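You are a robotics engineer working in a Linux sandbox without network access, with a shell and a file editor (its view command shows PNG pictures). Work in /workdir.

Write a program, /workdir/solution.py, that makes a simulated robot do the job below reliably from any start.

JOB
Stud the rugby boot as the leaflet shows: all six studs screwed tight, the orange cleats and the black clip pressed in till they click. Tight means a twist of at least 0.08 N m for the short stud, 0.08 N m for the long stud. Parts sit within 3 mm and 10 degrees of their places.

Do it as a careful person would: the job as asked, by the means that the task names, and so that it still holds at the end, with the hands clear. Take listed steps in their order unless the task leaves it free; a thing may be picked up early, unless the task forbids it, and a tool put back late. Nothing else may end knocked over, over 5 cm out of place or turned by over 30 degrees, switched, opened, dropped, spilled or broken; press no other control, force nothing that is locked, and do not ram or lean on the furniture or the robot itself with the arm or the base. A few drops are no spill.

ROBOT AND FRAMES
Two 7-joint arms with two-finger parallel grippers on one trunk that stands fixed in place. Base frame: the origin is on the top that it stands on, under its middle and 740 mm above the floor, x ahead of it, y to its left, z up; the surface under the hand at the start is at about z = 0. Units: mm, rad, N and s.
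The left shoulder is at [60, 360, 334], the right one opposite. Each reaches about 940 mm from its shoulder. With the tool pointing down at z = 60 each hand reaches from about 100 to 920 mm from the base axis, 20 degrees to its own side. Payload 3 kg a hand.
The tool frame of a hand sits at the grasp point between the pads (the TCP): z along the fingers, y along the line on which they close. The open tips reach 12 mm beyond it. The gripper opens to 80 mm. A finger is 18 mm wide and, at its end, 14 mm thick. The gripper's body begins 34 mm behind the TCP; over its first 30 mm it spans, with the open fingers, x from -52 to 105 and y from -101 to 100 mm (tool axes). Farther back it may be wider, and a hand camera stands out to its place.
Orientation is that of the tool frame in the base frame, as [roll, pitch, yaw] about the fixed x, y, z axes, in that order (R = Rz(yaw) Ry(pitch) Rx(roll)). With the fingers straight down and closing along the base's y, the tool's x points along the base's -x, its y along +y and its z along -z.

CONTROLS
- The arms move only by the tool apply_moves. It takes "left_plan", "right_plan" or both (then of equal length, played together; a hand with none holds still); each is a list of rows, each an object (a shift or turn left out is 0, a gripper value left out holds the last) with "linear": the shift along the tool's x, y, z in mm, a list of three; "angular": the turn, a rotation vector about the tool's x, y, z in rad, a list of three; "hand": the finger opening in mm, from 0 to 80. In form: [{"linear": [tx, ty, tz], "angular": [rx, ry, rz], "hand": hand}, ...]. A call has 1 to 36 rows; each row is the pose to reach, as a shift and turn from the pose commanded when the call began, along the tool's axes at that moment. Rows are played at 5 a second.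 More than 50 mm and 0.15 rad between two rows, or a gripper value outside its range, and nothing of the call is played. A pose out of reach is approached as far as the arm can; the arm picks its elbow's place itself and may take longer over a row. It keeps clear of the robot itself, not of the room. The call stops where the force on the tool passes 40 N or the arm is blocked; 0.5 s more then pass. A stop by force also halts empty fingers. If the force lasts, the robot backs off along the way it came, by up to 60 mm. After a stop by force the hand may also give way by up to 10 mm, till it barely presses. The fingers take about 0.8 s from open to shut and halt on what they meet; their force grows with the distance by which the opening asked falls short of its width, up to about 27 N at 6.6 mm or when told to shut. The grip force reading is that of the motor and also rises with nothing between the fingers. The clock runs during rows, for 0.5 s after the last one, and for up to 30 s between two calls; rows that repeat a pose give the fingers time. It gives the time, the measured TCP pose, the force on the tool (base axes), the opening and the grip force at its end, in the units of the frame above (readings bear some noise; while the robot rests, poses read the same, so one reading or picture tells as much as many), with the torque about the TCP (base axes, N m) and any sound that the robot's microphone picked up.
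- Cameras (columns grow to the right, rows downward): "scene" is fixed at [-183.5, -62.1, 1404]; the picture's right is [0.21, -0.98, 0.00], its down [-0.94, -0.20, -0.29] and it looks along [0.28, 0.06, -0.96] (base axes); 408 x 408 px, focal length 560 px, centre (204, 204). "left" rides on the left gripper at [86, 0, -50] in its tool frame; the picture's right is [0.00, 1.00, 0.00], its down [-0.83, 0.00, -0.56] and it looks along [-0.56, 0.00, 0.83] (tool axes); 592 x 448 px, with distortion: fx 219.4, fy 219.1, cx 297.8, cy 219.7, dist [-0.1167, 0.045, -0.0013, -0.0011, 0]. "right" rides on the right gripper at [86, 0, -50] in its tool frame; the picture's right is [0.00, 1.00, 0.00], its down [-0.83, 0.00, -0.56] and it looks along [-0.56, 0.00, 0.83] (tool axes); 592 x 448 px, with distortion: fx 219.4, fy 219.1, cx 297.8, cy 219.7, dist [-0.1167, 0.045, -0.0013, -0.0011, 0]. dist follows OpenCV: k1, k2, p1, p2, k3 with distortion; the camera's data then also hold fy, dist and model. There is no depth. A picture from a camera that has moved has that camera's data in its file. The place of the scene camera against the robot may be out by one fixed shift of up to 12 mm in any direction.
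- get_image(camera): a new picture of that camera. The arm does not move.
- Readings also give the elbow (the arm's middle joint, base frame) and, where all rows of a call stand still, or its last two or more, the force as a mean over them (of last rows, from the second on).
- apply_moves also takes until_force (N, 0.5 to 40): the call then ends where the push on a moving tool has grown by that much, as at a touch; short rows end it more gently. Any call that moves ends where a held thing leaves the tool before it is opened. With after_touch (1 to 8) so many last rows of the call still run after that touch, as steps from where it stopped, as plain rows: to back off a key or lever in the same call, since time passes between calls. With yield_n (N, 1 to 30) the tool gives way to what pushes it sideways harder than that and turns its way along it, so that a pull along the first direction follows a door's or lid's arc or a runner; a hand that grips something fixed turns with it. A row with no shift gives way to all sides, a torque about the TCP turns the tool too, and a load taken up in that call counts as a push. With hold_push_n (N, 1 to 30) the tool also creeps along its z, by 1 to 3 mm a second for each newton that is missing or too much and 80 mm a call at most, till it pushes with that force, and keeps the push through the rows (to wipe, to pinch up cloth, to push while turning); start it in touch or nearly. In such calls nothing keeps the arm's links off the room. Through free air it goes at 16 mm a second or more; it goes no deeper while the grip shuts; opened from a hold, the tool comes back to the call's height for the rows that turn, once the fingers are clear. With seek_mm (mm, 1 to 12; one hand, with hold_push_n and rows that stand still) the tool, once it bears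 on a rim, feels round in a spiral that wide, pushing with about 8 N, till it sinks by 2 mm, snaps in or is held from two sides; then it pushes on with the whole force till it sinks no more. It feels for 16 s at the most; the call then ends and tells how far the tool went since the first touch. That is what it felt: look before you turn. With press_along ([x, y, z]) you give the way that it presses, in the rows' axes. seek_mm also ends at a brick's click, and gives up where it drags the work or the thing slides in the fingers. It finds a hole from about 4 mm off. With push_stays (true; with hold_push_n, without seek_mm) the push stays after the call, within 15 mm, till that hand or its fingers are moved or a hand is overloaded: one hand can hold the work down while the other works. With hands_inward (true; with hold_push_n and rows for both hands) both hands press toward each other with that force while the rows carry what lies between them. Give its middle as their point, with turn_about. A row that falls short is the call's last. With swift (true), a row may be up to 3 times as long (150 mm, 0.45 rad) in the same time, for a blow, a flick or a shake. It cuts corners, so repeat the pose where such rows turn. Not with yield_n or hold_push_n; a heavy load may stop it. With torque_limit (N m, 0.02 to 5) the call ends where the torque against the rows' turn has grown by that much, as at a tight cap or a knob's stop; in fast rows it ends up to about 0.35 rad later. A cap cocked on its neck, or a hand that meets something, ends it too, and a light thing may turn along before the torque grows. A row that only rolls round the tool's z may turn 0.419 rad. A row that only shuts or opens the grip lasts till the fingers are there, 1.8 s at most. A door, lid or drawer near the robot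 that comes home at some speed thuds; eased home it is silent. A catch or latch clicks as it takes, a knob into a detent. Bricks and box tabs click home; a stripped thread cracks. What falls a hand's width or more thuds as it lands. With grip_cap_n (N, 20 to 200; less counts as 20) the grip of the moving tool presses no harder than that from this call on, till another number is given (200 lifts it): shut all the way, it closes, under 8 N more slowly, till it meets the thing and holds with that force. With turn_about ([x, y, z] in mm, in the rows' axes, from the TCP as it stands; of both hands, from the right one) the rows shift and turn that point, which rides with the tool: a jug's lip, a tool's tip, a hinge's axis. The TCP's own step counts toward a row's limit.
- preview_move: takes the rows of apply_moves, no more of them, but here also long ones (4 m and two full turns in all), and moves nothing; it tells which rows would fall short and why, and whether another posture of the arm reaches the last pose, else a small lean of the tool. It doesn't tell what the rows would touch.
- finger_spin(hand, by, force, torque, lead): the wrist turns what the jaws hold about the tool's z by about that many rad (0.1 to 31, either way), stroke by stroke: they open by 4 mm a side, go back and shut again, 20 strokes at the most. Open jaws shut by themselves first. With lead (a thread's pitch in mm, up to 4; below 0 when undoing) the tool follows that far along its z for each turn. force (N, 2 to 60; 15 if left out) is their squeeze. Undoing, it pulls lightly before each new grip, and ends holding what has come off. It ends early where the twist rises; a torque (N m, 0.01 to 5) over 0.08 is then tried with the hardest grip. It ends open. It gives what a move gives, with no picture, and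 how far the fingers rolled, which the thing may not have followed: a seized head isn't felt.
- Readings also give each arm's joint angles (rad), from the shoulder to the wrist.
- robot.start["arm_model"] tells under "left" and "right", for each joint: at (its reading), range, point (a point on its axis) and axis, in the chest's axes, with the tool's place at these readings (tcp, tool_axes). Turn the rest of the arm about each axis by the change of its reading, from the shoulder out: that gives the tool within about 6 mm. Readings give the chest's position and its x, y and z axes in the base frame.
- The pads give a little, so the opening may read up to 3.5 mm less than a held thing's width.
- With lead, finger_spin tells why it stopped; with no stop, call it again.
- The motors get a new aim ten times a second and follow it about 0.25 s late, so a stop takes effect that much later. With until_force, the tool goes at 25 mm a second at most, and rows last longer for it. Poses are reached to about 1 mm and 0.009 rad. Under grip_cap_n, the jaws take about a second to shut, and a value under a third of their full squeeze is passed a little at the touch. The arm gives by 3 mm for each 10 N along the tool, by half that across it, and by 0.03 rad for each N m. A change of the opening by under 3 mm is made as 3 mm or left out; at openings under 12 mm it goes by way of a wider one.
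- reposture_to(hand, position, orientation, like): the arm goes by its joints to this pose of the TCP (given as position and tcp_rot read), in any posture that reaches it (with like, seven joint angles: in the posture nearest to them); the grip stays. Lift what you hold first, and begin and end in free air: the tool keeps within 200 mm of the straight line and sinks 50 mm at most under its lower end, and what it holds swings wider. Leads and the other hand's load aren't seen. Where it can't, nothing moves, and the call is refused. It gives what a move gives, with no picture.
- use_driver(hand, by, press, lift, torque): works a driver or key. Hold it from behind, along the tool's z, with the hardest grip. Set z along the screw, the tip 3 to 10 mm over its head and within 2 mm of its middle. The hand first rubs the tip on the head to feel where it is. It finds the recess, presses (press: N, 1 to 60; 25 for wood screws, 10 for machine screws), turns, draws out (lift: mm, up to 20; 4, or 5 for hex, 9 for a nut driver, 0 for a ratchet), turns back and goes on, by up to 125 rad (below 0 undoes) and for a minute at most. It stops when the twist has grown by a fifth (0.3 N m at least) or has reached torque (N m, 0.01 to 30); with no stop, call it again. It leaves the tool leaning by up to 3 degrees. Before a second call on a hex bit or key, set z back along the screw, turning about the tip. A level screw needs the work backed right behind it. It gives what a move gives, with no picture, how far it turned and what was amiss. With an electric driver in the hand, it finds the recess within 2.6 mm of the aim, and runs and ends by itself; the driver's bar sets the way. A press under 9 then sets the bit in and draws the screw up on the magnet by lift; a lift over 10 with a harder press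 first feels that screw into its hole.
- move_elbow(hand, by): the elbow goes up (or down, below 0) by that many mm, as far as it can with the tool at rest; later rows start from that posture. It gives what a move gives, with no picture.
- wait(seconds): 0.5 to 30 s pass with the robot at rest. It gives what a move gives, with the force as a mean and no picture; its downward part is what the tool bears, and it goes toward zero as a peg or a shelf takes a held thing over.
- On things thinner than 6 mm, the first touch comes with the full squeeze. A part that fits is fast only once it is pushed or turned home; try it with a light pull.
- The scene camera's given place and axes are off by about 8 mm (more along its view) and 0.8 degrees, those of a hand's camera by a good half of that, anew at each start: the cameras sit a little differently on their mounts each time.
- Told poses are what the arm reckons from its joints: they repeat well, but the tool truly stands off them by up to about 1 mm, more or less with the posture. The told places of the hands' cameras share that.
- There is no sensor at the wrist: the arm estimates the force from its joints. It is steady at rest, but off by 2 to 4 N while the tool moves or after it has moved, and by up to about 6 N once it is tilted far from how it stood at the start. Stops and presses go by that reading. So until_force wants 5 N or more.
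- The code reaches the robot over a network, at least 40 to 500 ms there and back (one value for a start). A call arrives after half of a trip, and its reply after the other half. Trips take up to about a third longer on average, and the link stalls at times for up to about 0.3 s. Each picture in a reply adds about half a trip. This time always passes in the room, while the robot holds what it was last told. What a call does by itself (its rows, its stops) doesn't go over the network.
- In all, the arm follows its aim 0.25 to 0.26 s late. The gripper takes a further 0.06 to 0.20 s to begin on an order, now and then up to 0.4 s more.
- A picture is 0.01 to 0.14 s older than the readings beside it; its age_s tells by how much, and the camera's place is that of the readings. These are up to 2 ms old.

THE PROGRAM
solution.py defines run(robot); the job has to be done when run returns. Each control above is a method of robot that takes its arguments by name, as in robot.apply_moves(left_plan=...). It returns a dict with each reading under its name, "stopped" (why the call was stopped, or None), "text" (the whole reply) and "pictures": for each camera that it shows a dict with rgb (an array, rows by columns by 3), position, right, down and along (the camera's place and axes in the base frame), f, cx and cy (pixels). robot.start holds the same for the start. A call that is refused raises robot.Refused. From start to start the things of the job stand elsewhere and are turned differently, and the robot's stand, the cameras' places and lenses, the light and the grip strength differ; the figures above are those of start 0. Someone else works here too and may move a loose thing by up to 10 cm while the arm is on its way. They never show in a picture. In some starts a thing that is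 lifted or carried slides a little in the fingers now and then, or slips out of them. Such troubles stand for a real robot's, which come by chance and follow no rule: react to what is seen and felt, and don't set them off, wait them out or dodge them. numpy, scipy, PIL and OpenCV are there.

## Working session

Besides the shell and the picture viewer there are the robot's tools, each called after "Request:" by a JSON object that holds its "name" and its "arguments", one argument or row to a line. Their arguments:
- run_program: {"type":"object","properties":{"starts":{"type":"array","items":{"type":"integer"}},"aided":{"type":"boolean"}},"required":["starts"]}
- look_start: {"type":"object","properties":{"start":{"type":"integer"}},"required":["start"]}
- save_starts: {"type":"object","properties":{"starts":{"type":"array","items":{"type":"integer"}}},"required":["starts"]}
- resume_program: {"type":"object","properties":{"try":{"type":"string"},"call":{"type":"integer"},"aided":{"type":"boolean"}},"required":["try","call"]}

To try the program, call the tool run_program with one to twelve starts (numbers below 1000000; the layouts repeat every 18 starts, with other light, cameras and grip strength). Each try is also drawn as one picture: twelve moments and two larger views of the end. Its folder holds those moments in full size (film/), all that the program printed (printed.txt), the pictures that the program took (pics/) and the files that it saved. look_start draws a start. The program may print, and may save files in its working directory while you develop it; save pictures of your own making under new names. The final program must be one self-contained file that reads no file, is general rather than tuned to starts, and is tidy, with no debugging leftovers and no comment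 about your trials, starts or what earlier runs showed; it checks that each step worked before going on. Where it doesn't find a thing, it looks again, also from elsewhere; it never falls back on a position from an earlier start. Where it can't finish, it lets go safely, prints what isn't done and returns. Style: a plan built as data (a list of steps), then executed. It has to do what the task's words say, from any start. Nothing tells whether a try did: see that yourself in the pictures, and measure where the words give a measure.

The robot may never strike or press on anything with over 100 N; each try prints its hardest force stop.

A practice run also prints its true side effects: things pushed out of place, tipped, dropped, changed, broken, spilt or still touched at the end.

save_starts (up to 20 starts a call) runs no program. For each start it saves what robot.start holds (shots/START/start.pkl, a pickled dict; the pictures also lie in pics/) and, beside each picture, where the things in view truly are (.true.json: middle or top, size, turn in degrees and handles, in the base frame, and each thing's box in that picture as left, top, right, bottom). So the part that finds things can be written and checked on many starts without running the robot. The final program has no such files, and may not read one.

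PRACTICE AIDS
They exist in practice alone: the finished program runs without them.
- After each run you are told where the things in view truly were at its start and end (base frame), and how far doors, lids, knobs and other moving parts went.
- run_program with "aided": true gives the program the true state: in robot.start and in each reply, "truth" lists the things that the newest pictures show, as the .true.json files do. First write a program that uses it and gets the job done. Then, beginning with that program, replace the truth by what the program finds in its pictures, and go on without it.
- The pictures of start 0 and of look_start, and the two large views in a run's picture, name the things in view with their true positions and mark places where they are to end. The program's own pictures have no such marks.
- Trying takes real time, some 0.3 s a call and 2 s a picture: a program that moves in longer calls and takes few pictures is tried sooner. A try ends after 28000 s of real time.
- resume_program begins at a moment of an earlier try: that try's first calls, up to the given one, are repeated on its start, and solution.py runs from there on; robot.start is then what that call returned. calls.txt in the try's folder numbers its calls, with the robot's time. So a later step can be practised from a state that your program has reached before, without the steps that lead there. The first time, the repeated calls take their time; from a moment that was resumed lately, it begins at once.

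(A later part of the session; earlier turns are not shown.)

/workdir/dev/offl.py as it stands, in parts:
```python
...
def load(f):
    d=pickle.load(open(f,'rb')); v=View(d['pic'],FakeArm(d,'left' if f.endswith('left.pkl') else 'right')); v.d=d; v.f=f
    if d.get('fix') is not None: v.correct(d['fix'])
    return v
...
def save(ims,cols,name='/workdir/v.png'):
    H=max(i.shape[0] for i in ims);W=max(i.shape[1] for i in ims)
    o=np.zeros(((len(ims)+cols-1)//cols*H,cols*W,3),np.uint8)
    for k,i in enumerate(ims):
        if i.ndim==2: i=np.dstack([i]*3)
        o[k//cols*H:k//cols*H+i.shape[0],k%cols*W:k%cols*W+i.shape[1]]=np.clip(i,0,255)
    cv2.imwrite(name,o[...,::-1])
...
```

View /workdir/runs/040_start119/film.png

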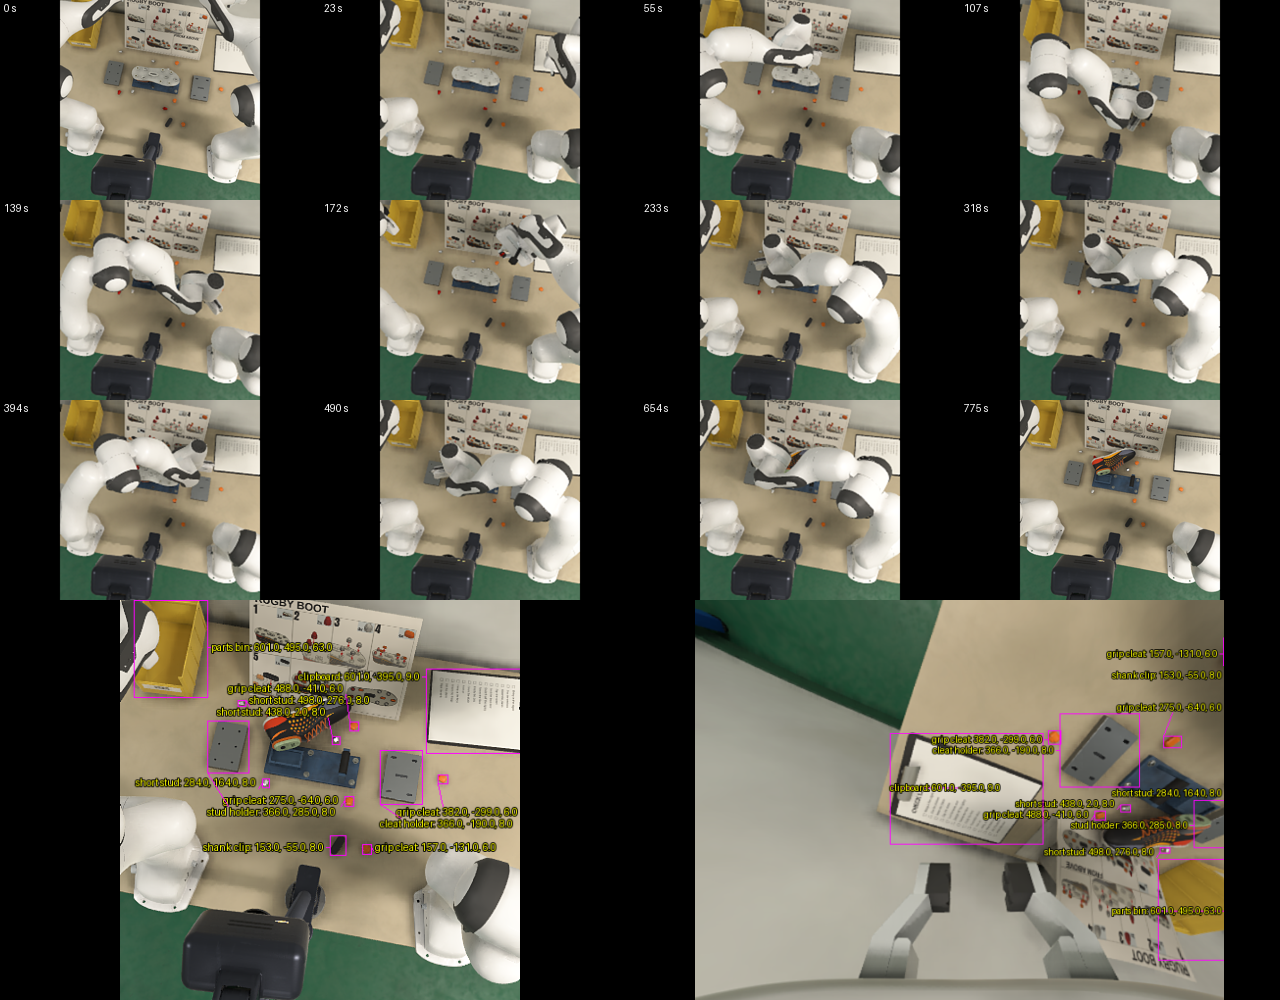

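View /workdir/runs/040_start120/film.png

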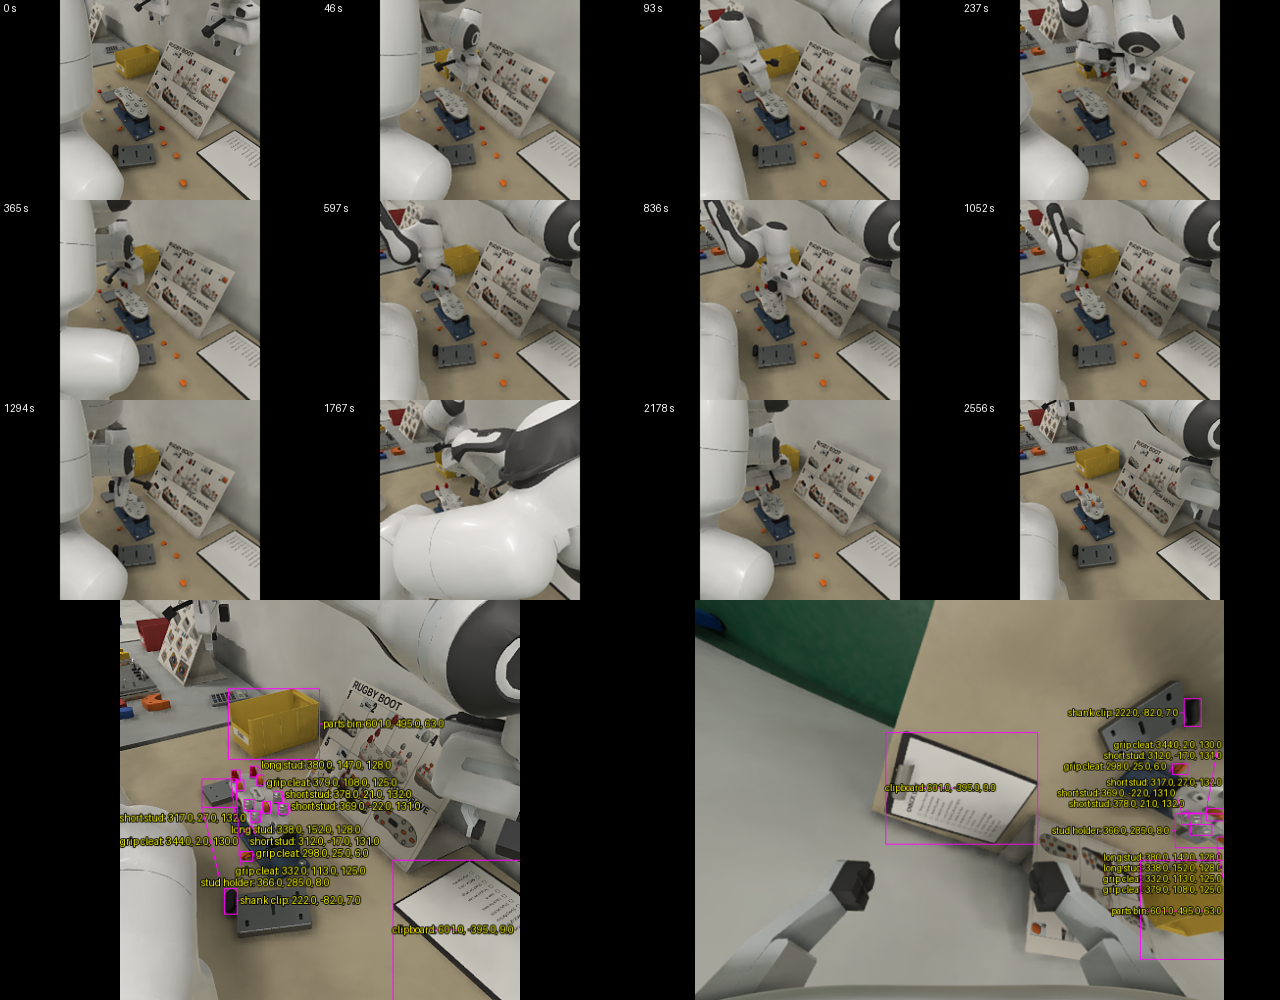

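```bash
cd /workdir/runs/040_start119; ls pics | grep png | tr '\n' ' '; ls film; python3 - <<'E'
from PIL import Image
import glob
f=sorted(glob.glob('pics/*.png'))
import json
for x in f[20:40]:
    j=json.load(open(x[:-4]+'.json')); print(x, {k:(v if not isinstance(v,list) else [round(a,1) for a in v]) for k,v in j.items() if k in('position','time','age_s')})
E
cd /workdir/dev; cat src/80_handle.py
```

```text
000_left.png 000_right.png 000_scene.png 007_left.png 011_left.png 016_left.png 024_right.png 028_right.png 033_right.png 038_right.png 043_right.png 047_right.png 053_right.png 061_left.png 066_left.png 070_left.png 076_left.png 082_left.png 088_left.png 108_left.png 114_left.png 152_right.png 160_right.png 164_right.png 227_right.png 233_right.png 238_right.png 261_left.png 266_left.png 294_right.png 300_right.png 303_right.png 364_right.png 369_right.png 385_right.png 390_right.png 403_right.png 408_right.png 425_right.png 430_right.png 447_right.png 452_right.png 468_right.png 473_right.png 490_right.png 495_right.png 508_right.png 514_right.png 530_right.png 535_right.png 549_right.png 00_0s.png
01_23s.png
02_55s.png
03_107s.png
04_139s.png
05_172s.png
06_233s.png
07_318s.png
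08_394s.png
09_490s.png
10_654s.png
11_775s.png
pics/114_left.png {'position': [247.2, -45.8, 104.4], 'age_s': 0.041}
pics/152_right.png {'position': [378.2, 104.3, 239.0], 'age_s': 0.022}
pics/160_right.png {'position': [296.7, 114.8, 187.3], 'age_s': 0.029}
pics/164_right.png {'position': [295.9, 114.7, 190.9], 'age_s': 0.015}
pics/227_right.png {'position': [377.2, 104.6, 239.4], 'age_s': 0.028}
pics/233_right.png {'position': [264.2, 231.2, 162.5], 'age_s': 0.018}
pics/238_right.png {'position': [357.8, 220.6, 105.2], 'age_s': 0.015}
pics/261_left.png {'position': [474.1, -126.3, 163.2], 'age_s': 0.039}
pics/266_left.png {'position': [366.8, -126.4, 105.4], 'age_s': 0.029}
pics/294_right.png {'position': [335.2, 104.9, 239.1], 'age_s': 0.017}
pics/300_right.png {'position': [255.1, 114.4, 186.6], 'age_s': 0.013}
pics/303_right.png {'position': [255.0, 113.7, 189.7], 'age_s': 0.02}
pics/364_right.png {'position': [335.2, 104.7, 239.7], 'age_s': 0.033}
pics/369_right.png {'position': [335.2, 104.7, 239.6], 'age_s': 0.036}
pics/385_right.png {'position': [335.4, 105.0, 239.9], 'age_s': 0.033}
pics/390_right.png {'position': [335.4, 105.0, 239.9], 'age_s': 0.03}
pics/403_right.png {'position': [336.3, 105.7, 238.7], 'age_s': 0.044}
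pics/408_right.png {'position': [336.3, 105.7, 238.7], 'age_s': 0.037}
pics/425_right.png {'position': [335.1, 104.9, 239.7], 'age_s': 0.041}
pics/430_right.png {'position': [335.1, 104.9, 239.7], 'age_s': 0.041}


# ---------------------------------------------------------------- getting a part into the hand

HANDOVER_AT, HANDOVER_LEAN = vec(390, 0, 250), 0.45
PAD_GIVE = 1.5
AMPLE_ROOM = 4.0


def check_held(arm, width=None, slack=2.5):
    """Raise unless the fingers hold something, and that by the given width."""
    if arm.gap() < 1.5:
        raise Trouble(f"the {arm.side} hand is empty")
    if width and abs(arm.gap() + PAD_GIVE - width) > slack:
        raise Trouble(f"the {arm.side} fingers stand {arm.gap():.1f} mm apart on a part {width:.0f} mm wide")


def close_on(arm, grip):
    """Shut the fingers, by small steps where they have to slide the part along."""
    steps = np.arange(grip.opening - 4, max(grip.width - 3, 12), -4) if grip.sweeping() else ()
    for opening in (*steps, 0):
        if arm.line(arm.p, opening=opening)["stopped"]:
            raise Trouble(f"the {arm.side} fingers were stopped as they closed")


def pick(rig, arm, part, grip, final):
    """From just before a grip: look again, then take the part and lift it. False if it lies elsewhere."""
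    seen = confirm(rig, arm, part)
    if not seen:
        return False
    spin = turn(2, (seen.yaw - part.yaw) * final)
    p, R = seen.middle() + spin @ (grip.p - part.middle()), spin @ grip.R
    try:
        arm.line(p + grip.back * 20, R)
        arm.settle(p + grip.back * 3, R, within=0.6, until_force=12)
        arm.line(p, step=1.5)
        if final and part.rest == "lying":
            arm.line(p - R[:, 0] * (PINCH_STANDOFF + 2.5), step=2)
        close_on(arm, grip)
        check_held(arm, grip.width, 2.5 if final else 0.7 * grip.width)
    except Trouble:
        part.seen_by, part.failures = None, part.failures + 1
        arm.grip(grip.opening)
        arm.line(p + grip.back * HOVER, R)
        raise
    rig.scene.parts.remove(part)
    arm.laden = True
    arm.line(arm.p + grip.back * HOVER, step=12)
    check_held(arm)
    return True


def relocate(rig, part, takers, room):
    """Carry a part to an open spot; False if no hand has that much room to grip it (under 0: may brush things)."""
    scene, things = rig.scene, rig.scene.things(part)
    slimmed = box(things[:, 3], things[:, 4] + min(room, 0) * vec(1, 1, 0), things[:, :3])
    targets = stages(scene, part, takers)
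    rig.tight_corner = room < AMPLE_ROOM

    def downs(side, grip):
        return ranked(set_downs(part, grip, *targets), things, {side: 0.0}, 4)

    grips = loose_grips(part)
    grips.cost += AWKWARD * rig.tight_corner * grips.sweeping()
    grips = ranked(grips, slimmed, rig.favouring_the_busy_arm(), max(room, 1))
    arm, grip = rig.go(promising_first(grips, downs), hover=True, opening=True, ignore=part)
    if not arm:
        return False
    spots = list(islice(downs(arm.side, grip), 200))
    if not spots:
        part.failures += 1
        raise Trouble(f"there is no open spot for the {part.kind}")
    if pick(rig, arm, part, grip, final=False):
        _, down = rig.go(spots, hover=True)
        if down is None:
            raise Trouble(f"no open spot is in reach for the {part.kind}")
        check_held(arm)
        set_down(arm, down)
        moved = down.R @ grip.R.T
        scene.parts.append(Part(part.kind, SHAPES[part.kind].ready, (down.p + moved @ (part.middle() - grip.p))[:2],
                                part.yaw + heading(moved[:, 0]), moves=part.moves + 1))
    return True


def set_down(arm, down):
    arm.line(down.p + down.back * 12)
    arm.line(down.p, step=2, until_force=7)
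    arm.grip(arm.gap() + 13)
    arm.laden = False
    arm.line(down.hover(), step=15)


def let_go(rig):
    """Lay whatever the hands still hold on open spots of the table."""
    holding = [arm for arm in rig.arms.values() if arm.opening == 0 and arm.gap() > 1.5]
    for arm in rig.arms.values():
        arm.laden = arm in holding
    for arm in holding:
        spots = rig.scene.open_spots(None)
        k, yaw = combinations(np.arange(len(spots)), np.radians(np.arange(0, 360, 45)))
        downs = Poses.of(np.c_[spots[k], 0 * k + TIP + TIP_CLEARANCE], tool(yaw), arm.gap() + 13, norm(spots[k] - arm.p[:2]) / 100)
        _, down = rig.go(ranked(downs, rig.scene.things(), {arm.side: 0.0}, 14), hover=True)
        if down is None:
            raise Trouble(f"no open spot is in reach of the {arm.side} hand")
        set_down(arm, down)
        rig.scene.parts = []


def hand_over(rig, giver, kind):
    """Pass a part that is pinched at its foot to the other hand, which takes it along its axis."""
    taker, shape, s = rig.other(giver), SHAPES[kind], MIRROR[giver.side]
    R = turn(1, HANDOVER_LEAN) @ frame(vec(0, s, -1), vec(0, -s, -1))
    axes = frame(R[:, 0], R[:, 2]) @ turn(2, -s * np.pi / 2)
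    taker.grip(shape.grip_width + 10)
    giver.travel(HANDOVER_AT, R)
    giver.settle(HANDOVER_AT, R)
    check_held(giver, shape.foot_width)
    at, pinching = pinch(kind)
    p = giver.measured()[0] - R @ pinching.T @ at - axes[:, 2] * SEAT_TO_TCP
    taker.travel(p - axes[:, 2] * 50, axes)
    try:
        taker.line(p - axes[:, 2] * 20)
        taker.settle(p, until_force=12)
        taker.grip(0)
        check_held(taker, shape.grip_width, 5.0)
    except Trouble:
        taker.grip(shape.grip_width + 16)
        taker.line(p - axes[:, 2] * 60, step=20)
        raise
    giver.grip(shape.foot_width + 14)
    giver.laden, taker.laden = False, True
    taker.line(p - axes[:, 2] * 60, step=20)
    giver.retire()
    check_held(taker, shape.grip_width)
    return taker


def fitters(point):
    """The arms that can work at a point of the boot, each with a cost that grows as it nears its own base."""
    distances = {side: norm((point - SHOULDER[side])[:2]) for side in SIDES}
    return {side: max(420 - r, 0) / 20 for side, r in distances.items() if r > 330}


def free_up(rig, part, takers):
    """Bring a part to where it can be taken for fitting, making room for that if need be."""
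    scene = rig.scene
    foot, axes = scene.leaflet
    crowded = part.moves > 1 and not scene.leaflet_slid
    if not crowded and relocate(rig, part, takers, AMPLE_ROOM):
        return
    if crowded or not scene.leaflet_slid and (foot[:2] - part.xy) @ axes[:2, 0] < 150:
        make_room(rig)
    elif not any(relocate(rig, part, takers, room) for room in (1.0, -6.0)):
        part.failures += 1
        raise Trouble(f"no hand has room to grip the {part.kind} at {np.round(part.xy)}")


def fetch(rig, place):
    """Get a part for a place into a hand, ready to be fitted; gives that arm."""
    scene, shape = rig.scene, SHAPES[place.kind]
    sides = fitters(scene.mouth(place))
    takers = sides if shape.ready == "upright" else {opposite(side): cost for side, cost in sides.items()}
    for _ in range(20):
        part = choose(rig, place.kind)
        grips = final_grips(part.kind, *(v[None] for v in part.pose()))
        options = list(ranked(grips, scene.things(part), takers, 6, AWKWARD)) if part.rest == shape.ready else []
        if part.seen_by is None:
            inspect(rig, part, {options[0][0]: 0.0} if options and part.moves else rig.favouring_the_busy_arm())
            continue
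        arm, grip = rig.go(options, hover=True, opening=True, ignore=part)
        if not arm:
            free_up(rig, part, takers)
        elif pick(rig, arm, part, grip, final=True):
            return arm if shape.ready == "upright" else hand_over(rig, arm, part.kind)
    raise Trouble(f"no {place.kind} could be taken")
```

```bash
cd /workdir/dev; cat src/65_plan.py; cat src/60_scene.py
```

```text
# ---------------------------------------------------------------- choosing grips, spots and views

HOVER = 40.0
TIP_CLEARANCE = 2.8
SEAT_TO_TCP = 13.5
SEAT_TO_PINCH, PINCH_STANDOFF = 9.0, 3.3
VIEW_DISTANCES = (130, 155, 190, 235)
FAR = 650.0
AWKWARD, NO_HOLD_COST = 8.0, 16.0
DIAGONAL_COST = {"cleat": 0.7, "clip": 2.0}
PITCHES = np.r_[-0.66:-0.3:0.04, -0.28:0.85:0.07, 0.92:1.1:0.05]


@dataclass
class Poses:
    """Tool poses, each with its opening, its cost and the way by which the hand comes and leaves."""
    p: np.ndarray
    R: np.ndarray
    opening: np.ndarray
    cost: np.ndarray
    back: np.ndarray
    width: np.ndarray

    @classmethod
    def of(cls, p, R, opening, cost=0.0, width=0.0):
        n = np.zeros(len(p))
        return cls(p, R, opening + n, cost + n, np.zeros_like(p), width + n)

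    def __getitem__(self, index):
        return Poses(*(v[index] for v in vars(self).values()))

    def __len__(self):
        return len(self.cost)

    def hover(self):
        return self.p + self.back * HOVER

    def sweeping(self):
        """Whether the fingers start so far apart that one of them has to slide the part along."""
        return self.opening > self.width + 20


def tip_depth(R):
    """How far the lowest corner of the fingers lies under the TCP."""
    return -TIP * R[..., 2, 2] + 9 * np.abs(R[..., 2, 0])


def righting(part, closing, pitch):
    """For grips with these closing axes: the pitch to add so that the part comes nearest to its
    ready rest, and the angle that is then left."""
    shape = SHAPES[part.kind]
    tilt = np.radians(shape.rests[shape.ready][0])
    ups = np.array([[0, s * np.sin(tilt), np.cos(tilt)] for s in (1, -1)]) @ part.pose()[1].T
    added = np.clip(pitch + np.arctan2(np.cross(ups, UP) @ closing.T, ups[:, 2:]), -0.43, 0.75) - pitch
    left = np.arccos(np.clip(apply(exp_rot(added[..., None] * closing), ups[:, None])[..., 2], -1, 1))
    return np.take_along_axis(added, left.argmin(0)[None], 0)[0], left.min(0)


def loose_grips(part):
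    """Grips from all sides that are good enough to carry a part to an open spot."""
    askew, pitch, shift, style = combinations(np.radians(np.arange(0, 360, 7.5)), PITCHES, (0, -4, 4), range(4))
    spare, aside, awkward = vec((13, 0, 0), (7, 0, 1), (44, 18, 3), (44, -18, 3))[style].T
    R = tool(part.yaw + askew, pitch)
    corners = part.corners()
    level = unit(R[:, :, 0] * vec(1, 1, 0))
    across = R[:, :, 1] @ (corners - part.middle()).T * (np.abs(level @ (corners - part.middle()).T) < 11)
    weights = [np.exp(2 * (side - side.max(1, keepdims=True))) for side in (across, -across)]
    near, far = (weight @ corners / weight.sum(1, keepdims=True) for weight in weights)
    p = (near + far) / 2 - 6 * R[:, :, 2] + shift[:, None] * level
    p += aside[:, None] * R[:, :, 1]
    p[:, 2] = np.maximum(p[:, 2], part.floor + TIP_CLEARANCE + tip_depth(R))
    local = (corners - p[:, None]) @ R
    inside = np.minimum(TIP - local[..., 2], 9 - np.abs(local[..., 0]))
    cover = np.min([np.where(weight > 0.2, inside, -9).max(1) for weight in weights], 0)
    width = np.ptp(across, axis=1)
    slant = norm(np.cross(unit(near - far), R[:, :, 1])) + np.abs(np.sin(2 * askew)) ** 3 * DIAGONAL_COST.get(part.kind, 0)
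    cost = (4 * slant + 2 * np.abs(pitch) + 0.2 * np.abs(shift) + awkward + 0.3 * np.maximum(4 - cover, 0) ** 2
            + np.abs(np.cos(askew) if part.kind == "clip" else np.sin(askew)) + 15 * righting(part, R[:, :, 1], pitch)[1])
    return Poses.of(p, R, width + spare, cost, width)[(cover > -1) & (width + spare <= 80)]


def pinch(kind):
    """The tool's pose, in the frame of a lying part, when it pinches the foot with the fingers against the seat."""
    return vec(0, TIP + TIP_CLEARANCE - SHAPES[kind].rests["lying"][1], -SEAT_TO_PINCH), frame(vec(0, -1, 0), -UP)


def final_grips(kind, p, R):
    """The grips from which a part gets fitted or handed over, at its ready poses p (n, 3), R (n, 3, 3)."""
    shape = SHAPES[kind]
    if shape.ready == "upright":
        return Poses.of(np.vstack([p + R[..., 2] * SEAT_TO_TCP] * 2), np.vstack([R @ tool(0), R @ tool(np.pi)]),
                        shape.grip_width + 10, width=shape.grip_width)
    at, axes = pinch(kind)
    return Poses.of(p + R @ (at - PINCH_STANDOFF * UP), R @ axes, max(shape.foot_width + 5, 13), width=shape.foot_width)


def room_for(p, R, opening, things):
    """The room round the hand at each pose; room beside the fingers counts double."""
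    if not len(p):
        return np.zeros(0)
    body = box_gaps(placed(HAND_BODY, p, R), np.array([*things, TABLE]), 25).min(-1)
    return np.minimum(body, 2 * box_gaps(placed(finger_boxes(opening), p, R), things, 13).min(-1))


def with_room(poses, things, least):
    """The poses that have room, also as the fingers close and on a short way out, with the cost of a tight fit added."""
    room = np.full(len(poses), np.inf)
    for shut in (0.0, 0.5, 1.0):
        room = np.minimum(room, room_for(poses.p, poses.R, poses.opening + shut * (poses.width - poses.opening), things))
        poses, room = poses[room > least], room[room > least]
    best = np.zeros(len(poses))
    for slope in (0.0, -0.35, 0.35, -0.7, 0.7, -1.1, 1.1):
        k = np.flatnonzero(best < 0.9 * room)
        p, R, opening = poses.p[k], poses.R[k], poses.opening[k]
        back = UP * np.cos(slope) + unit(R[:, :, 0] * vec(1, 1, 0)) * np.sin(slope)
        way = np.min([room[k], *(room_for(p + back * d, R, opening, things) for d in (8, 20, HOVER))], 0)
        poses.back[k[way > best[k]]] = back[way > best[k]]
        best[k] = np.maximum(best[k], way)
    poses.cost = poses.cost + 40 / (best + 1)
    return poses[best > least]


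def reach_cost(side, p, R, things):
    """How awkward each tool pose is for an arm; infinite where it can't take the pose."""
    if not len(p):
        return np.zeros(0)
    q, _ = track(side, REST_JOINTS, *swing(side, REST_JOINTS[6], *rest_pose(side), p, R, fractions(6)))
    q, room = track(side, q[:, -1], p[:, None], R[:, None])
    links = link_boxes(side, q[:, 0])
    trunk_gap = box_gaps(links, foreign(side, TRUNK), 50).min(-1)
    cost = (10 * np.maximum(0.3 - room, 0) + 30 * np.maximum(q[:, 0, 3] - EASY_ELBOW, 0) + 0.5 * np.abs(q[:, 0, 2])
            + np.maximum(norm((p - SHOULDER[side])[:, :2]) - FAR, 0) / 35
            + (50 - trunk_gap) / 8 + AWKWARD * (trunk_gap <= 0) + crowding(side, p + 80 * UP, R) / 6)
    return np.where((room > 0) & (box_gaps(links, off_trunk(foreign(side, things)), 1).min(-1) > 0), cost, np.inf)


def ranked(poses, things, handicaps, least, most_awkward=np.inf):
    """(side, pose) pairs with room and in reach, best first; handicaps gives a cost for each usable arm."""
    poses, pool = poses[np.argsort(poses.cost)], []
    for k in range(0, len(poses), 400):
        batch = with_room(poses[k:k + 400], things, least)
        for side, handicap in handicaps.items():
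            awkward = np.maximum(*(reach_cost(side, p, batch.R, things) for p in (batch.p, batch.hover())))
            pool += [(handicap + batch.cost[i] + awkward[i], side, batch[i]) for i in np.flatnonzero(awkward < most_awkward)]
        pool.sort(key=lambda option: option[0])
        while pool and (k + 400 >= len(poses) or pool[0][0] < poses.cost[k + 400] + 4):
            yield pool.pop(0)[1:]


def stages(scene, part, takers):
    """Open spots and yaws for a part, with costs: low where one of the takers can get its final hold,
    and elsewhere lower the nearer the yaw is to that of such a hold."""
    things, spots = scene.things(part), scene.open_spots(part)
    k, yaw = combinations(np.arange(len(spots)), np.radians(np.arange(0, 360, 20)))
    holds = final_grips(part.kind, *resting_pose(part.kind, SHAPES[part.kind].ready, spots[k], yaw))[:len(k)]
    room = room_for(holds.p, holds.R, holds.opening, things)
    holds, cost = holds[room > 14], np.full(len(k), np.inf)
    for side, handicap in takers.items():
        awkward = np.max([reach_cost(side, holds.p + lift * UP, turn(2, askew) @ holds.R, things)
                          for lift, askew in ((0, 0.2), (HOVER, -0.2))], 0)
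        cost[room > 14] = np.minimum(cost[room > 14], np.where(awkward < AWKWARD, handicap + awkward, np.inf))
    off_a_hold = np.abs(wrap(yaw[:, None] - np.unique(yaw[cost < np.inf]))).min(1, initial=np.pi)
    carried = norm(spots[k] - part.xy)
    return spots[k], yaw, (np.minimum(cost, NO_HOLD_COST + 3 * off_a_hold) + (25 - np.maximum(room, 0)) / 4
                           + carried / 150 + 3 * part.moves * (carried < 60))


def set_downs(part, grip, spots, yaw, cost):
    """Tool poses that put a gripped part on these spots at these yaws, as near to its ready rest as may be."""
    added = righting(part, grip.R[None, :, 1], np.arcsin(grip.R[2:, 0]))[0][0]
    tip = exp_rot(added * grip.R[:, 1])
    corners, axes = (part.corners() - grip.p) @ tip.T, tip @ part.pose()[1]
    facing = heading(-axes[:, 2]) if SHAPES[part.kind].ready == "lying" else heading(axes[:, 0]) + np.pi / 2
    spin = turn(2, yaw - facing)
    p = np.c_[spots, 0 * yaw] - spin @ ((corners.max(0) + corners.min(0)) / 2)
    p[:, 2] = max(0.6 - corners[:, 2].min(), TIP_CLEARANCE + tip_depth(tip @ grip.R))
    return Poses.of(p, spin @ tip @ grip.R, grip.width + 12, cost + 0.3 * np.abs(wrap(yaw - facing)))


def promising_first(grips, downs):
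    """The grips again; but of the first few kinds, those lead after which the part can be laid for a final hold."""
    judged, later = [], []
    for side, grip in islice(grips, 400):
        if len(judged) < 6 and not any(side == s and norm(log_rot(R.T @ grip.R)) < 0.5 for s, R in judged):
            judged.append((side, grip.R))
            if any(down.cost < NO_HOLD_COST + 2 for _, down in islice(downs(side, grip), 1)):
                yield side, grip
                continue
        later.append((side, grip))
    yield from later


def view_poses(target, things, near, earlier):
    """Tool poses from which the hand's camera sees a point: from above, or from another side than earlier views."""
    slants = [0 * UP, *(slant * way for slant in ((0.4, 0.8) if earlier else (0.3, 0.6)) for way in stadium(0, 1, 8)[0])]
    yaw, pitch, reach, k = combinations(np.radians(np.arange(0, 360, 22.5)), (0.0, 0.25), VIEW_DISTANCES, range(len(slants)))
    way, R = unit(UP + np.array(slants)[k]), tool(yaw, pitch)
    eye = target + reach[:, None] * way
    sight = apply(inv(R @ CAMERA_AXES), -way)
    framed = (np.abs(sight[:, 0]) < 0.7 * sight[:, 2]) & (np.abs(sight[:, 1] / sight[:, 2] + 0.35) < 0.43)
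    rim = target + 16 * stadium(0, 1, 6)[0]
    blocked = hidden(eye[:, None], rim + 0 * eye[:, None], things).mean(1)
    cost = reach / 70 + 12 * blocked + 0.25 * norm(log_rot(near.T @ R))
    if earlier:
        cost += 8 * (1.3 - np.min([norm(way - unit(view.p - target)) for view in earlier], 0))
    else:
        cost += 3.5 * norm(way - UP)
    return Poses.of(eye - R @ CAMERA_AT, R, 80, cost)[framed & (blocked < 0.7)]


# ---------------------------------------------------------------- what is known of the table

TABLE = span((-200, 1000), (-1000, 1000), (-50, 0))
JIG = np.array([span((-47, 44), (-128, 128), (0, 12)), span((-28, 28), (14, 114), (12, 36)),
                span((-40, 40), (-100, -72), (12, 86))])
BOOT = np.array([span((-43, 45), (-100, 0), (-43, 4)), span((-32, 30), (-124, -100), (-40, 3)),
                 span((-34, 34), (0, 110), (-28, 2)), span((-25, 25), (110, 123), (-60, -3)),
                 span((-31, 31), (-50, 110), (-43, -28)), span((-27, 27), (-40, 110), (-62, -43)),
                 span((-23, 23), (-10, 112), (-92, -62))])
WALL = span((365, 500), (-1000, 1000), (0, 1000))
LEAFLET_LEAN = np.radians(29)
LEAFLET = box(turn(1, LEAFLET_LEAN) @ vec(40, 0, 149), (40, 290, 150), turn(1, LEAFLET_LEAN))


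@dataclass
class Scene:
    boot: np.ndarray = None
    jig: np.ndarray = None
    leaflet: tuple = None
    leaflet_slid: bool = False
    bins: list = field(default_factory=list)
    parts: list = field(default_factory=list)
    fitted: list = field(default_factory=list)
    flats: list = field(default_factory=list)

    def on_boot(self, at):
        origin, R = boot_axes(self.boot)
        return origin + R @ at

    def on_jig(self, at):
        """Where a point of the boot lies when the boot sits on its jig as it was found."""
        origin, R = boot_axes(self.jig)
        return origin + R @ at

    def mouth(self, place):
        return self.on_boot(place.at)

    def jig_boxes(self):
        return placed(JIG, self.jig[:3] * vec(1, 1, 0), turn(2, self.jig[5] / 100))

    def floor(self, xy):
        """The height of what a part lies on at this point."""
        under = [b for b in (self.jig_boxes()[0], *self.flats) if (np.abs((xy - b[3, :2]) @ b[:2, :2]) < b[4, :2] - 1).all()]
        return max(map(top, under), default=0.0)

    def tall_things(self):
        """Boxes round all that a hand's body could meet, but for the table."""
        things = [TRUNK, np.reshape(self.bins, (-1, 5, 3))]
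        if self.leaflet is not None:
            things.append(placed(LEAFLET[None], *self.leaflet))
        if self.boot is not None:
            heads = [box(place.at + UP * 11, (10, 13, 11)) for place in self.fitted]
            things.append(placed(np.array([*BOOT, *heads]), *boot_axes(self.boot)))
            things += [self.jig_boxes(), placed(WALL[None], self.jig[:3] * vec(1, 1, 0), np.eye(3))]
        return np.vstack(things)

    def solids(self):
        return np.array([*self.tall_things(), *self.flats])

    def things(self, but=None):
        return np.array([*self.solids(), *(part.box() for part in self.parts if part is not but)])

    def open_spots(self, but):
        """Points of the bare table round the boot."""
        x, y = combinations(np.arange(150, self.jig[0] + 120, 25), self.jig[1] + np.arange(-350, 351, 25))
        gaps = box_gaps(box(np.c_[x, y, 0 * x + 10], (20, 20, 10)), self.things(but))
        return np.c_[x, y][gaps > 12]
```

```bash
cd /workdir/runs/040_start119; python3 - <<'E'
from PIL import Image
n=['227_right','294_right','300_right','303_right','364_right','369_right']
W=Image.new('RGB',(592*3,448*2))
for i,x in enumerate(n): W.paste(Image.open(f'pics/{x}.png'),(592*(i%3),448*(i//3)))
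W.save('/tmp/m.png')
E
cd /workdir/runs/040_start120; grep -n -E "finger_spin" calls.txt | head -30;  for d in ../040_start1*; do echo $d; awk '{if($4=="finger_spin") printf "%.0f ", $2-t; t=$2} END{print ""}' $d/calls.txt; done; ls pics | grep png | tail -40 | tr '\n' ' '; ls /workdir/dev
```

```text
204:204 427.3 s finger_spin
205:205 438.9 s finger_spin
312:312 677.3 s finger_spin
313:313 688.6 s finger_spin
466:466 999.0 s finger_spin
467:467 1010.2 s finger_spin
597:597 1294.3 s finger_spin
598:598 1305.6 s finger_spin
726:726 1580.5 s finger_spin
727:727 1592.4 s finger_spin
898:898 1937.8 s finger_spin
899:899 1949.7 s finger_spin
../040_start109
39 12 37 12 38 12 38 12 37 12 36 12 
../040_start110
35 11 37 12 37 11 36 12 37 11 36 12 
../040_start111
38 11 37 12 28 11 36 11 36 12 36 11 
../040_start112
27 12 36 12 36 12 36 12 36 12 37 12 
../040_start113
36 12 36 12 27 12 36 12 36 12 36 12 
../040_start114
36 11 37 12 37 12 36 12 37 12 36 12 
../040_start115
36 12 37 12 28 11 36 12 36 12 28 12 
../040_start116
36 12 37 12 36 12 36 12 36 12 37 12 
../040_start117
37 12 36 12 37 12 36 11 36 11 38 11 
../040_start118
36 12 37 12 36 12 36 11 37 12 37 11 
../040_start119
36 12 37 3 3 3 3 3 3 3 3 3 
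../040_start120
35 12 37 11 36 11 36 11 36 12 29 12 
447_left.png 451_left.png 454_left.png 459_left.png 464_left.png 467_left.png 526_left.png 531_left.png 539_left.png 558_left.png 564_left.png 592_right.png 600_right.png 603_right.png 662_right.png 667_right.png 673_right.png 691_right.png 697_right.png 728_left.png 734_left.png 737_left.png 795_left.png 800_left.png 808_left.png 812_left.png 816_left.png 824_right.png 828_right.png 832_right.png 838_right.png 845_right.png 862_right.png 867_right.png 902_left.png 910_left.png 913_left.png 970_left.png 976_left.png 985_right.png a.txt
b.txt
b1.py
ba1.py
bak
base.py
build.sh
cam.py
clipset.pkl
dbg.py
e.py
e0r.npy
e_cleat.py
e_data.py
e_full.py
e_geo.py
e_hand.py
e_hand2.py
e_jig.py
e_leaf.py
e_leaf2.py
e_leaf3.py
e_part.py
e_probe.py
e_pv.py
e_pv2.py
e_r.py
e_state.py
e_survey.py
e_t.py
e_tight.py
ex.py
fit.sh
fix023.pkl
inhand.py
kin.py
layouts.py
lg.sh
lib.py
log.py
log2.py
mkset.py
mont.py
offl.py
res.sh
set.pkl
sol.py
src
stubs.py
sub.py
t1.py
t2.py
t_54.py
t_54b.py
t_55.py
t_72.py
t_72b.py
t_block.py
t_block2.py
t_boot.py
t_clip.py
t_clip2.py
t_clip3.py
t_find.py
t_grip.py
t_ho.py
t_match.py
t_pv.py
t_pv2.py
t_pv3.py
t_pv4.py
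t_pv5.py
t_pv6.py
t_q.py
t_q2.py
t_q3.py
t_q4.py
t_sim.py
t_sim2.py
t_sim3.py
t_x.py
t_y.py
t_z.py
th.py
tr.sh
truthrig.py
```

View /tmp/m.png

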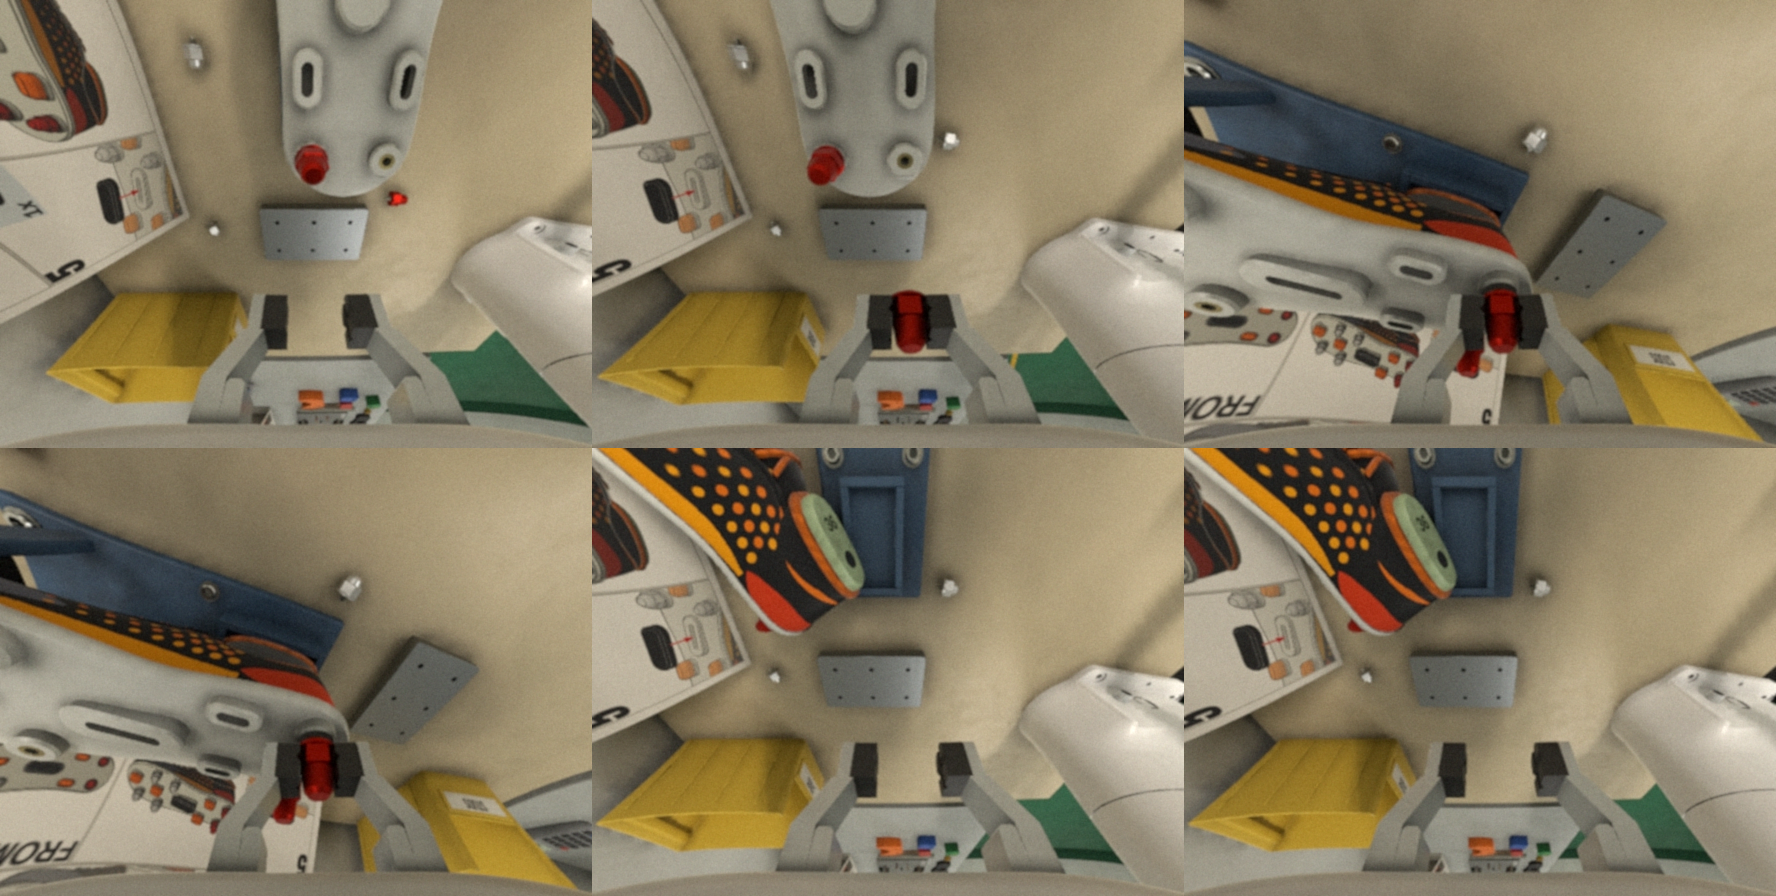

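```bash
cd /workdir/dev; cat t_72b.py; cat e_tight.py; sed -n '/def go(/,/^    def [a-z_]*(self.*/p' src/70_rig.py | head -60; grep -n -A8 "^HAND_BODY\|^def finger_boxes\|^TRUNK" src/*.py | cut -c1-200
```

```text
__name__='x'
exec(open('/workdir/dev/t_sim2.py').read())
_pm=Fake.preview_move
def pm(s,**k):
    side,rows,p,R,q,room=s.path(k); g=box_gaps(link_boxes(side,q),foreign(side,TRUNK)).min(); s.log.append(f'(g{g:.0f} c{crowding(side,p,R).max():.0f})'); return _pm(s,**k)
Fake.preview_move=pm
_p2=pick
def pick(rig,arm,part,g,final): print(arm.side,g.p.round(),'pi %.2f hd %4.0f op %.0f c %.1f'%(np.arcsin(g.R[2,0]),np.degrees(heading(g.R[:,0])),g.opening,g.cost)); return _p2(rig,arm,part,g,final)
run=sys.argv[1]
d=pickle.load(open(f'/workdir/runs/{run}.state','rb')); s=d['scene']
S=Scene(**{**s,'parts':[Part(**p) for p in s['parts']],'fitted':[PLACES[k] for k in s['fitted']]}); rig=Rig(Fake()); rig.scene=S; rig.n=0
part=[p for p in S.parts if norm(p.xy-(185,-90))<5][0]; part.xy=vec(184.8,-90.7); part.yaw=np.radians(-45); part.rest='lying'; t0=time.time()
if len(sys.argv)>2: S.boot=S.jig.copy(); S.fitted=[]
_r=Arm.reach
def reach(s,p,R,onward=None,ignore=None):
    if ignore is part: s.rig.robot.log.append("\n%s%s pi%.2f hd%.0f op%.0f"%("T" if rig.tight_corner else "",s.side[0],np.arcsin(R[2,0]),np.degrees(heading(R[:,0])),s.opening))
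    return _r(s,p,R,onward,ignore)
Arm.reach=reach
try: fetch(rig,PLACES[5])
except Trouble as t: print(t)
print(*rig.robot.log,time.time()-t0)
_mk=make_plan
def make_plan():
    P=_mk(); return [P[k] for k in (0,1,5,7,9,13)]
_ch=choose
def choose(rig,kind):
    c=[p for p in rig.scene.parts if p.kind==kind]
    if kind=='cleat' and c and not any(p.staged or p.seen_by or p.failures for p in c): return min(c,key=lambda p:abs(p.xy[0]-rig.scene.jig[0])+max(abs(p.xy[1]-rig.scene.jig[1])-120,0))
    return _ch(rig,kind)
_tg=tighten
def spin(rig,arm,place,by):
    reply = arm.call("finger_spin", hand=arm.side, by=by, force=20, torque=TIGHTENING_TORQUE, lead=THREAD_PITCH)
    arm.opening = arm.gap(); rig.turned[place] += reply["fingers rolled"]
    return "rose to the torque" in reply["text"] and rig.turned[place] > THREAD_TURN, 'nothing' in reply['text']
def tighten(rig,arm,place):
    v=int(abs(rig.robot.start['right_position'][0]*10+rig.robot.start['left_position'][1]*10))%3; L('VARIANT',v)
    p0=arm.p.copy(); t0=rig.last['time']; ok=False
    if v==0:
        R=arm.R@turn(2,-START_TURN); p=arm.p; S=4*np.pi/3; a=START_TURN
        def roll(a,b):
            n=int(np.ceil(abs(b-a)/0.3)); arm.play(np.tile(p,(n,1)),R@turn(2,a+(b-a)*fractions(n)))
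        for k in range(6):
            arm.grip(26); roll(a,START_TURN-np.pi); p=p-UP*THREAD_PITCH*S/(2*np.pi); arm.line(p); arm.grip(0); a=START_TURN-np.pi+S; roll(START_TURN-np.pi,a); rig.turned[place]+=S
        arm.grip(26); roll(a,START_TURN-2*np.pi/3)
        ok=_tg(rig,arm,place)
    if v==1:
        for k in range(14):
            ok,gone=spin(rig,arm,place,5.2)
            if ok or gone: break
            arm.line(np.r_[p0[:2],arm.p[2]])
    if v==2:
        arm.grip(26); arm.line(arm.p,arm.R@turn(2,-2*np.pi/3))
        for k in range(6):
            ok,gone=spin(rig,arm,place,13)
            if ok or gone: break
            if norm(arm.p[:2]-p0[:2])>2.5:
                arm.grip(0); arm.line(np.r_[p0[:2],arm.p[2]+1.5],step=2); arm.line(arm.p-1.5*UP)
    print('V',v,arm.side,'drift',(arm.p-p0).round(1),'turned %.0f'%rig.turned[place],'t %.0f'%(rig.last['time']-t0),ok)
    return ok
    def go(self, options, hover=False, opening=False, ignore=None):
        """Bring a hand to the first of the (side, pose) options that it can reach, or to a short way before it."""
        failed = []
        for side, pose in islice(options, 400):
            if any(side == s and norm(pose.p - q.p) < 40 and norm(log_rot(q.R.T @ pose.R)) < 0.12 for s, q in failed):
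                continue
            arm = self.use(side)
            if opening:
                arm.grip(pose.opening)
            aim = (pose.hover(), pose.R, pose.p, ignore) if hover else (pose.p, pose.R)
            if arm.reach(*aim) or len(failed) % 3 == 0 and arm.retire() and arm.reach(*aim):
                return arm, pose
            failed.append((side, pose))
            if len(failed) > 15:
                break
        return None, None
src/20_kin.py:13:HAND_BODY = np.array([
src/20_kin.py-14-    span((-24, 24), (-101, 101), (-60, -34)), span((-32, 32), (-103, 103), (-100, -52)),
src/20_kin.py-15-    span((-52, -25), (-19, 19), (-78, -39)), box((93, 0, -60), (12, 14, 13), turn(1, -0.6)),
src/20_kin.py-16-    box((58, 0, -76), (36, 5, 5), turn(1, -0.5)), span((-45, 45), (-45, 45), (-160, -100)),
src/20_kin.py-17-    span((-45, 22), (-95, 95), (-138, -100))])
src/20_kin.py:18:TRUNK = np.array([
src/20_kin.py-19-    *(box((0, 0, 35), (51, 22, 35), turn(2, k * np.pi / 4)) for k in range(4)), span((-100, 66), (-25, 25), (70, 108)),
src/20_kin.py-20-    box((-50, 0, 400), (20, 20, 310), turn(1, -0.22)),
src/20_kin.py-21-    span((-95, 135), (262, 458), (0, 140)), span((-95, 135), (-458, -262), (0, 140)),
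src/20_kin.py-22-    span((-2, 122), (298, 422), (140, 400)), span((-2, 122), (-422, -298), (140, 400))])
src/20_kin.py-23-
src/20_kin.py-24-
src/20_kin.py-25-def opposite(side):
src/20_kin.py-26-    return SIDES[side == "left"]
--
src/20_kin.py:29:def finger_boxes(opening):
src/20_kin.py-30-    """The two finger ends, then the two finger roots, in the tool frame."""
src/20_kin.py-31-    return np.stack([box(np.multiply.outer(opening / 2 + y, vec(0, s, 0)) + vec(0, 0, z), half) for y, z, half in
src/20_kin.py-32-                     ((7.2, 2.5, (8.8, 7.2, 9.5)), (15, -21, (10.5, 11.5, 14))) for s in (1, -1)], -3)
src/20_kin.py-33-
src/20_kin.py-34-
src/20_kin.py-35-def chain(side, q):
src/20_kin.py-36-    """Origin and axes of each link, and the TCP, for joint angles q (..., 7)."""
src/20_kin.py-37-    s = MIRROR[side]
```

```bash
cd /workdir/dev; ls ../runs/*.state ../runs/*/*.state 2>/dev/null | awk -F/ '{print $3"/"$4}' | tr '\n' ' ' | cut -c1-1500; cat t_sim2.py | head -50; cat > ../solution.py <<'E'
def run(robot):
    print(robot.start["text"])
    robot.get_image(camera="right")
    r = robot.finger_spin(hand="right", by=20, force=20, torque=0.12, lead=0.8)
    print(r["text"])
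    robot.get_image(camera="right")
E
```

```text
021_start22/state_0000.state 021_start22/state_0065.state 021_start22/state_0305.state 021_start22/state_0507.state 021_start22/state_0602.state 021_start22/state_0747.state 021_start27/state_0000.state 021_start27/state_0066.state 021_start27/state_1768.state 021_start38/state_0000.state 021_start38/state_0066.state 021_start38/state_0200.state 021_start38/state_1108.state 021_start38/state_1780.state 023_start21/state_0000.state 023_start21/state_0066.state 023_start21/state_0156.state 023_start21/state_0225.state 023_start21/state_0563.state 023_start22/state_0000.state 023_start22/state_0065.state 023_start22/state_0307.state 023_start22/state_0369.state 023_start22/state_0510.state 023_start22/state_0628.state 023_start22/state_0785.state 023_start23/state_0000.state 023_start23/state_0065.state 023_start23/state_0156.state 023_start23/state_0245.state 023_start23/state_0307.state 023_start23/state_0372.state 023_start23/state_0459.state 023_start24/state_0000.state 023_start24/state_0065.state 023_start24/state_0168.state 023_start24/state_0255.state 023_start24/state_0366.state 023_start26/state_0000.state 023_start26/state_0065.state 023_start26/state_0159.state 023_start26/state_0246.state 023_start26/state_0310.state 023_start26/state_0403.state 023_start26/state_0517.state 023_start27/state_0000.state 023_start27/state_0066.state 023_start27/state_0146.state 023_start27/state_0341.state 023_start27/state_0438.state 023_start27/state_0556.state 023_start27/state_086
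exec(open('/workdir/dev/offl.py').read())
from multiprocessing import Pool
class Fake:
    class Refused(Exception): pass
    def __init__(s):
        s.q={k:REST_JOINTS.copy() for k in SIDES}; s.gap={k:80.0 for k in SIDES}; s.cmd={k:rest_pose(k) for k in SIDES}; s.start=s.read(); s.log=[]; s.q4=0
    def read(s):
        r=dict(stopped=None,text='',time=0)
        for k in SIDES:
            p,R=s.cmd[k]; r.update({k+'_position':p,k+'_tcp_rot':Rotation.from_matrix(R).as_euler('xyz'),k+'_joint angles':s.q[k],k+'_finger_gap':s.gap[k],k+'_contact_force':[0,0,0]})
        return r
    def path(s,k):
        side='left' if 'left_plan' in k else 'right'; rows=k[side+'_plan']; p0,R0=s.cmd[side]
        p=np.array([p0+R0@r['linear'] for r in rows]); R=np.array([R0@exp_rot(r['angular']) for r in rows]); q,room=track(side,s.q[side],p[None],R[None])
        return side,rows,p,R,q[0],room[0]
    def preview_move(s,**k):
        side,rows,p,R,q,room=s.path(k); bad=room<0 or crowding(side,p,R).max()>25
        if bad: s.log.append('x' if room<0 else 'X')
        return dict(text='fall short' if bad else 'ok')
    def apply_moves(s,**k):
        side,rows,p,R,q,room=s.path(k); P=np.array([s.cmd[side][0],*p]); A=np.array([s.cmd[side][1],*R])
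        assert norm(np.diff(P,axis=0)).max()<50 and (norm(log_rot(inv(A[:-1])@A[1:]))<0.15).all()
        s.cmd[side]=p[-1],R[-1]; s.q[side]=q[-1]; s.q4=max(s.q4,q[:,3].max())
        if room<0: s.log.append('!')
        for r in rows:
            if 'hand' in r: s.gap[side]=max(r['hand'],12)
        return s.read()
    def reposture_to(s,hand,position,orientation,like):
        if norm(s.cmd[hand][0]-rest_pose(hand)[0])>250: s.log.append('J')
        s.q[hand]=vec(*like); s.cmd[hand]=vec(*position),Rotation.from_euler('xyz',orientation).as_matrix(); return s.read()
def inspect(rig,part,h):
    poses=view_poses(part.middle(),rig.scene.tall_things(),rig.arms[min(h,key=h.get)].R,[])
    arm,_=rig.go(ranked(poses,rig.scene.things(),h,10),opening=True)
    if not arm: part.failures+=1; raise Trouble('no view')
    part.seen_by=arm.side
def confirm(rig,arm,part): return part
def check_held(*a): pass
_pick=pick
def pick(rig,arm,part,grip,final):
    rig.robot.log.append('%s%.0f%s'%(arm.side[0],grip.cost,'F' if final else 'a' if grip.opening>grip.width+20 else '')); return _pick(rig,arm,part,grip,final)
_bo=Arm.back_out
def back_out(s): r=_bo(s); s.rig.robot.log.append('B' if r else 'b'); return r
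Arm.back_out=back_out
_rt=Arm.routes
def routes(s,*a):
    n=0
    for r in _rt(s,*a): n+=1; yield r
    if not n: s.rig.robot.log.append('0')
Arm.routes=routes
def survey(rig,least=0): rig.scene.parts=[p for p in true_scene(rig.n).parts if p.kind==rig.kind]; rig.robot.log.append('SURVEY')
```

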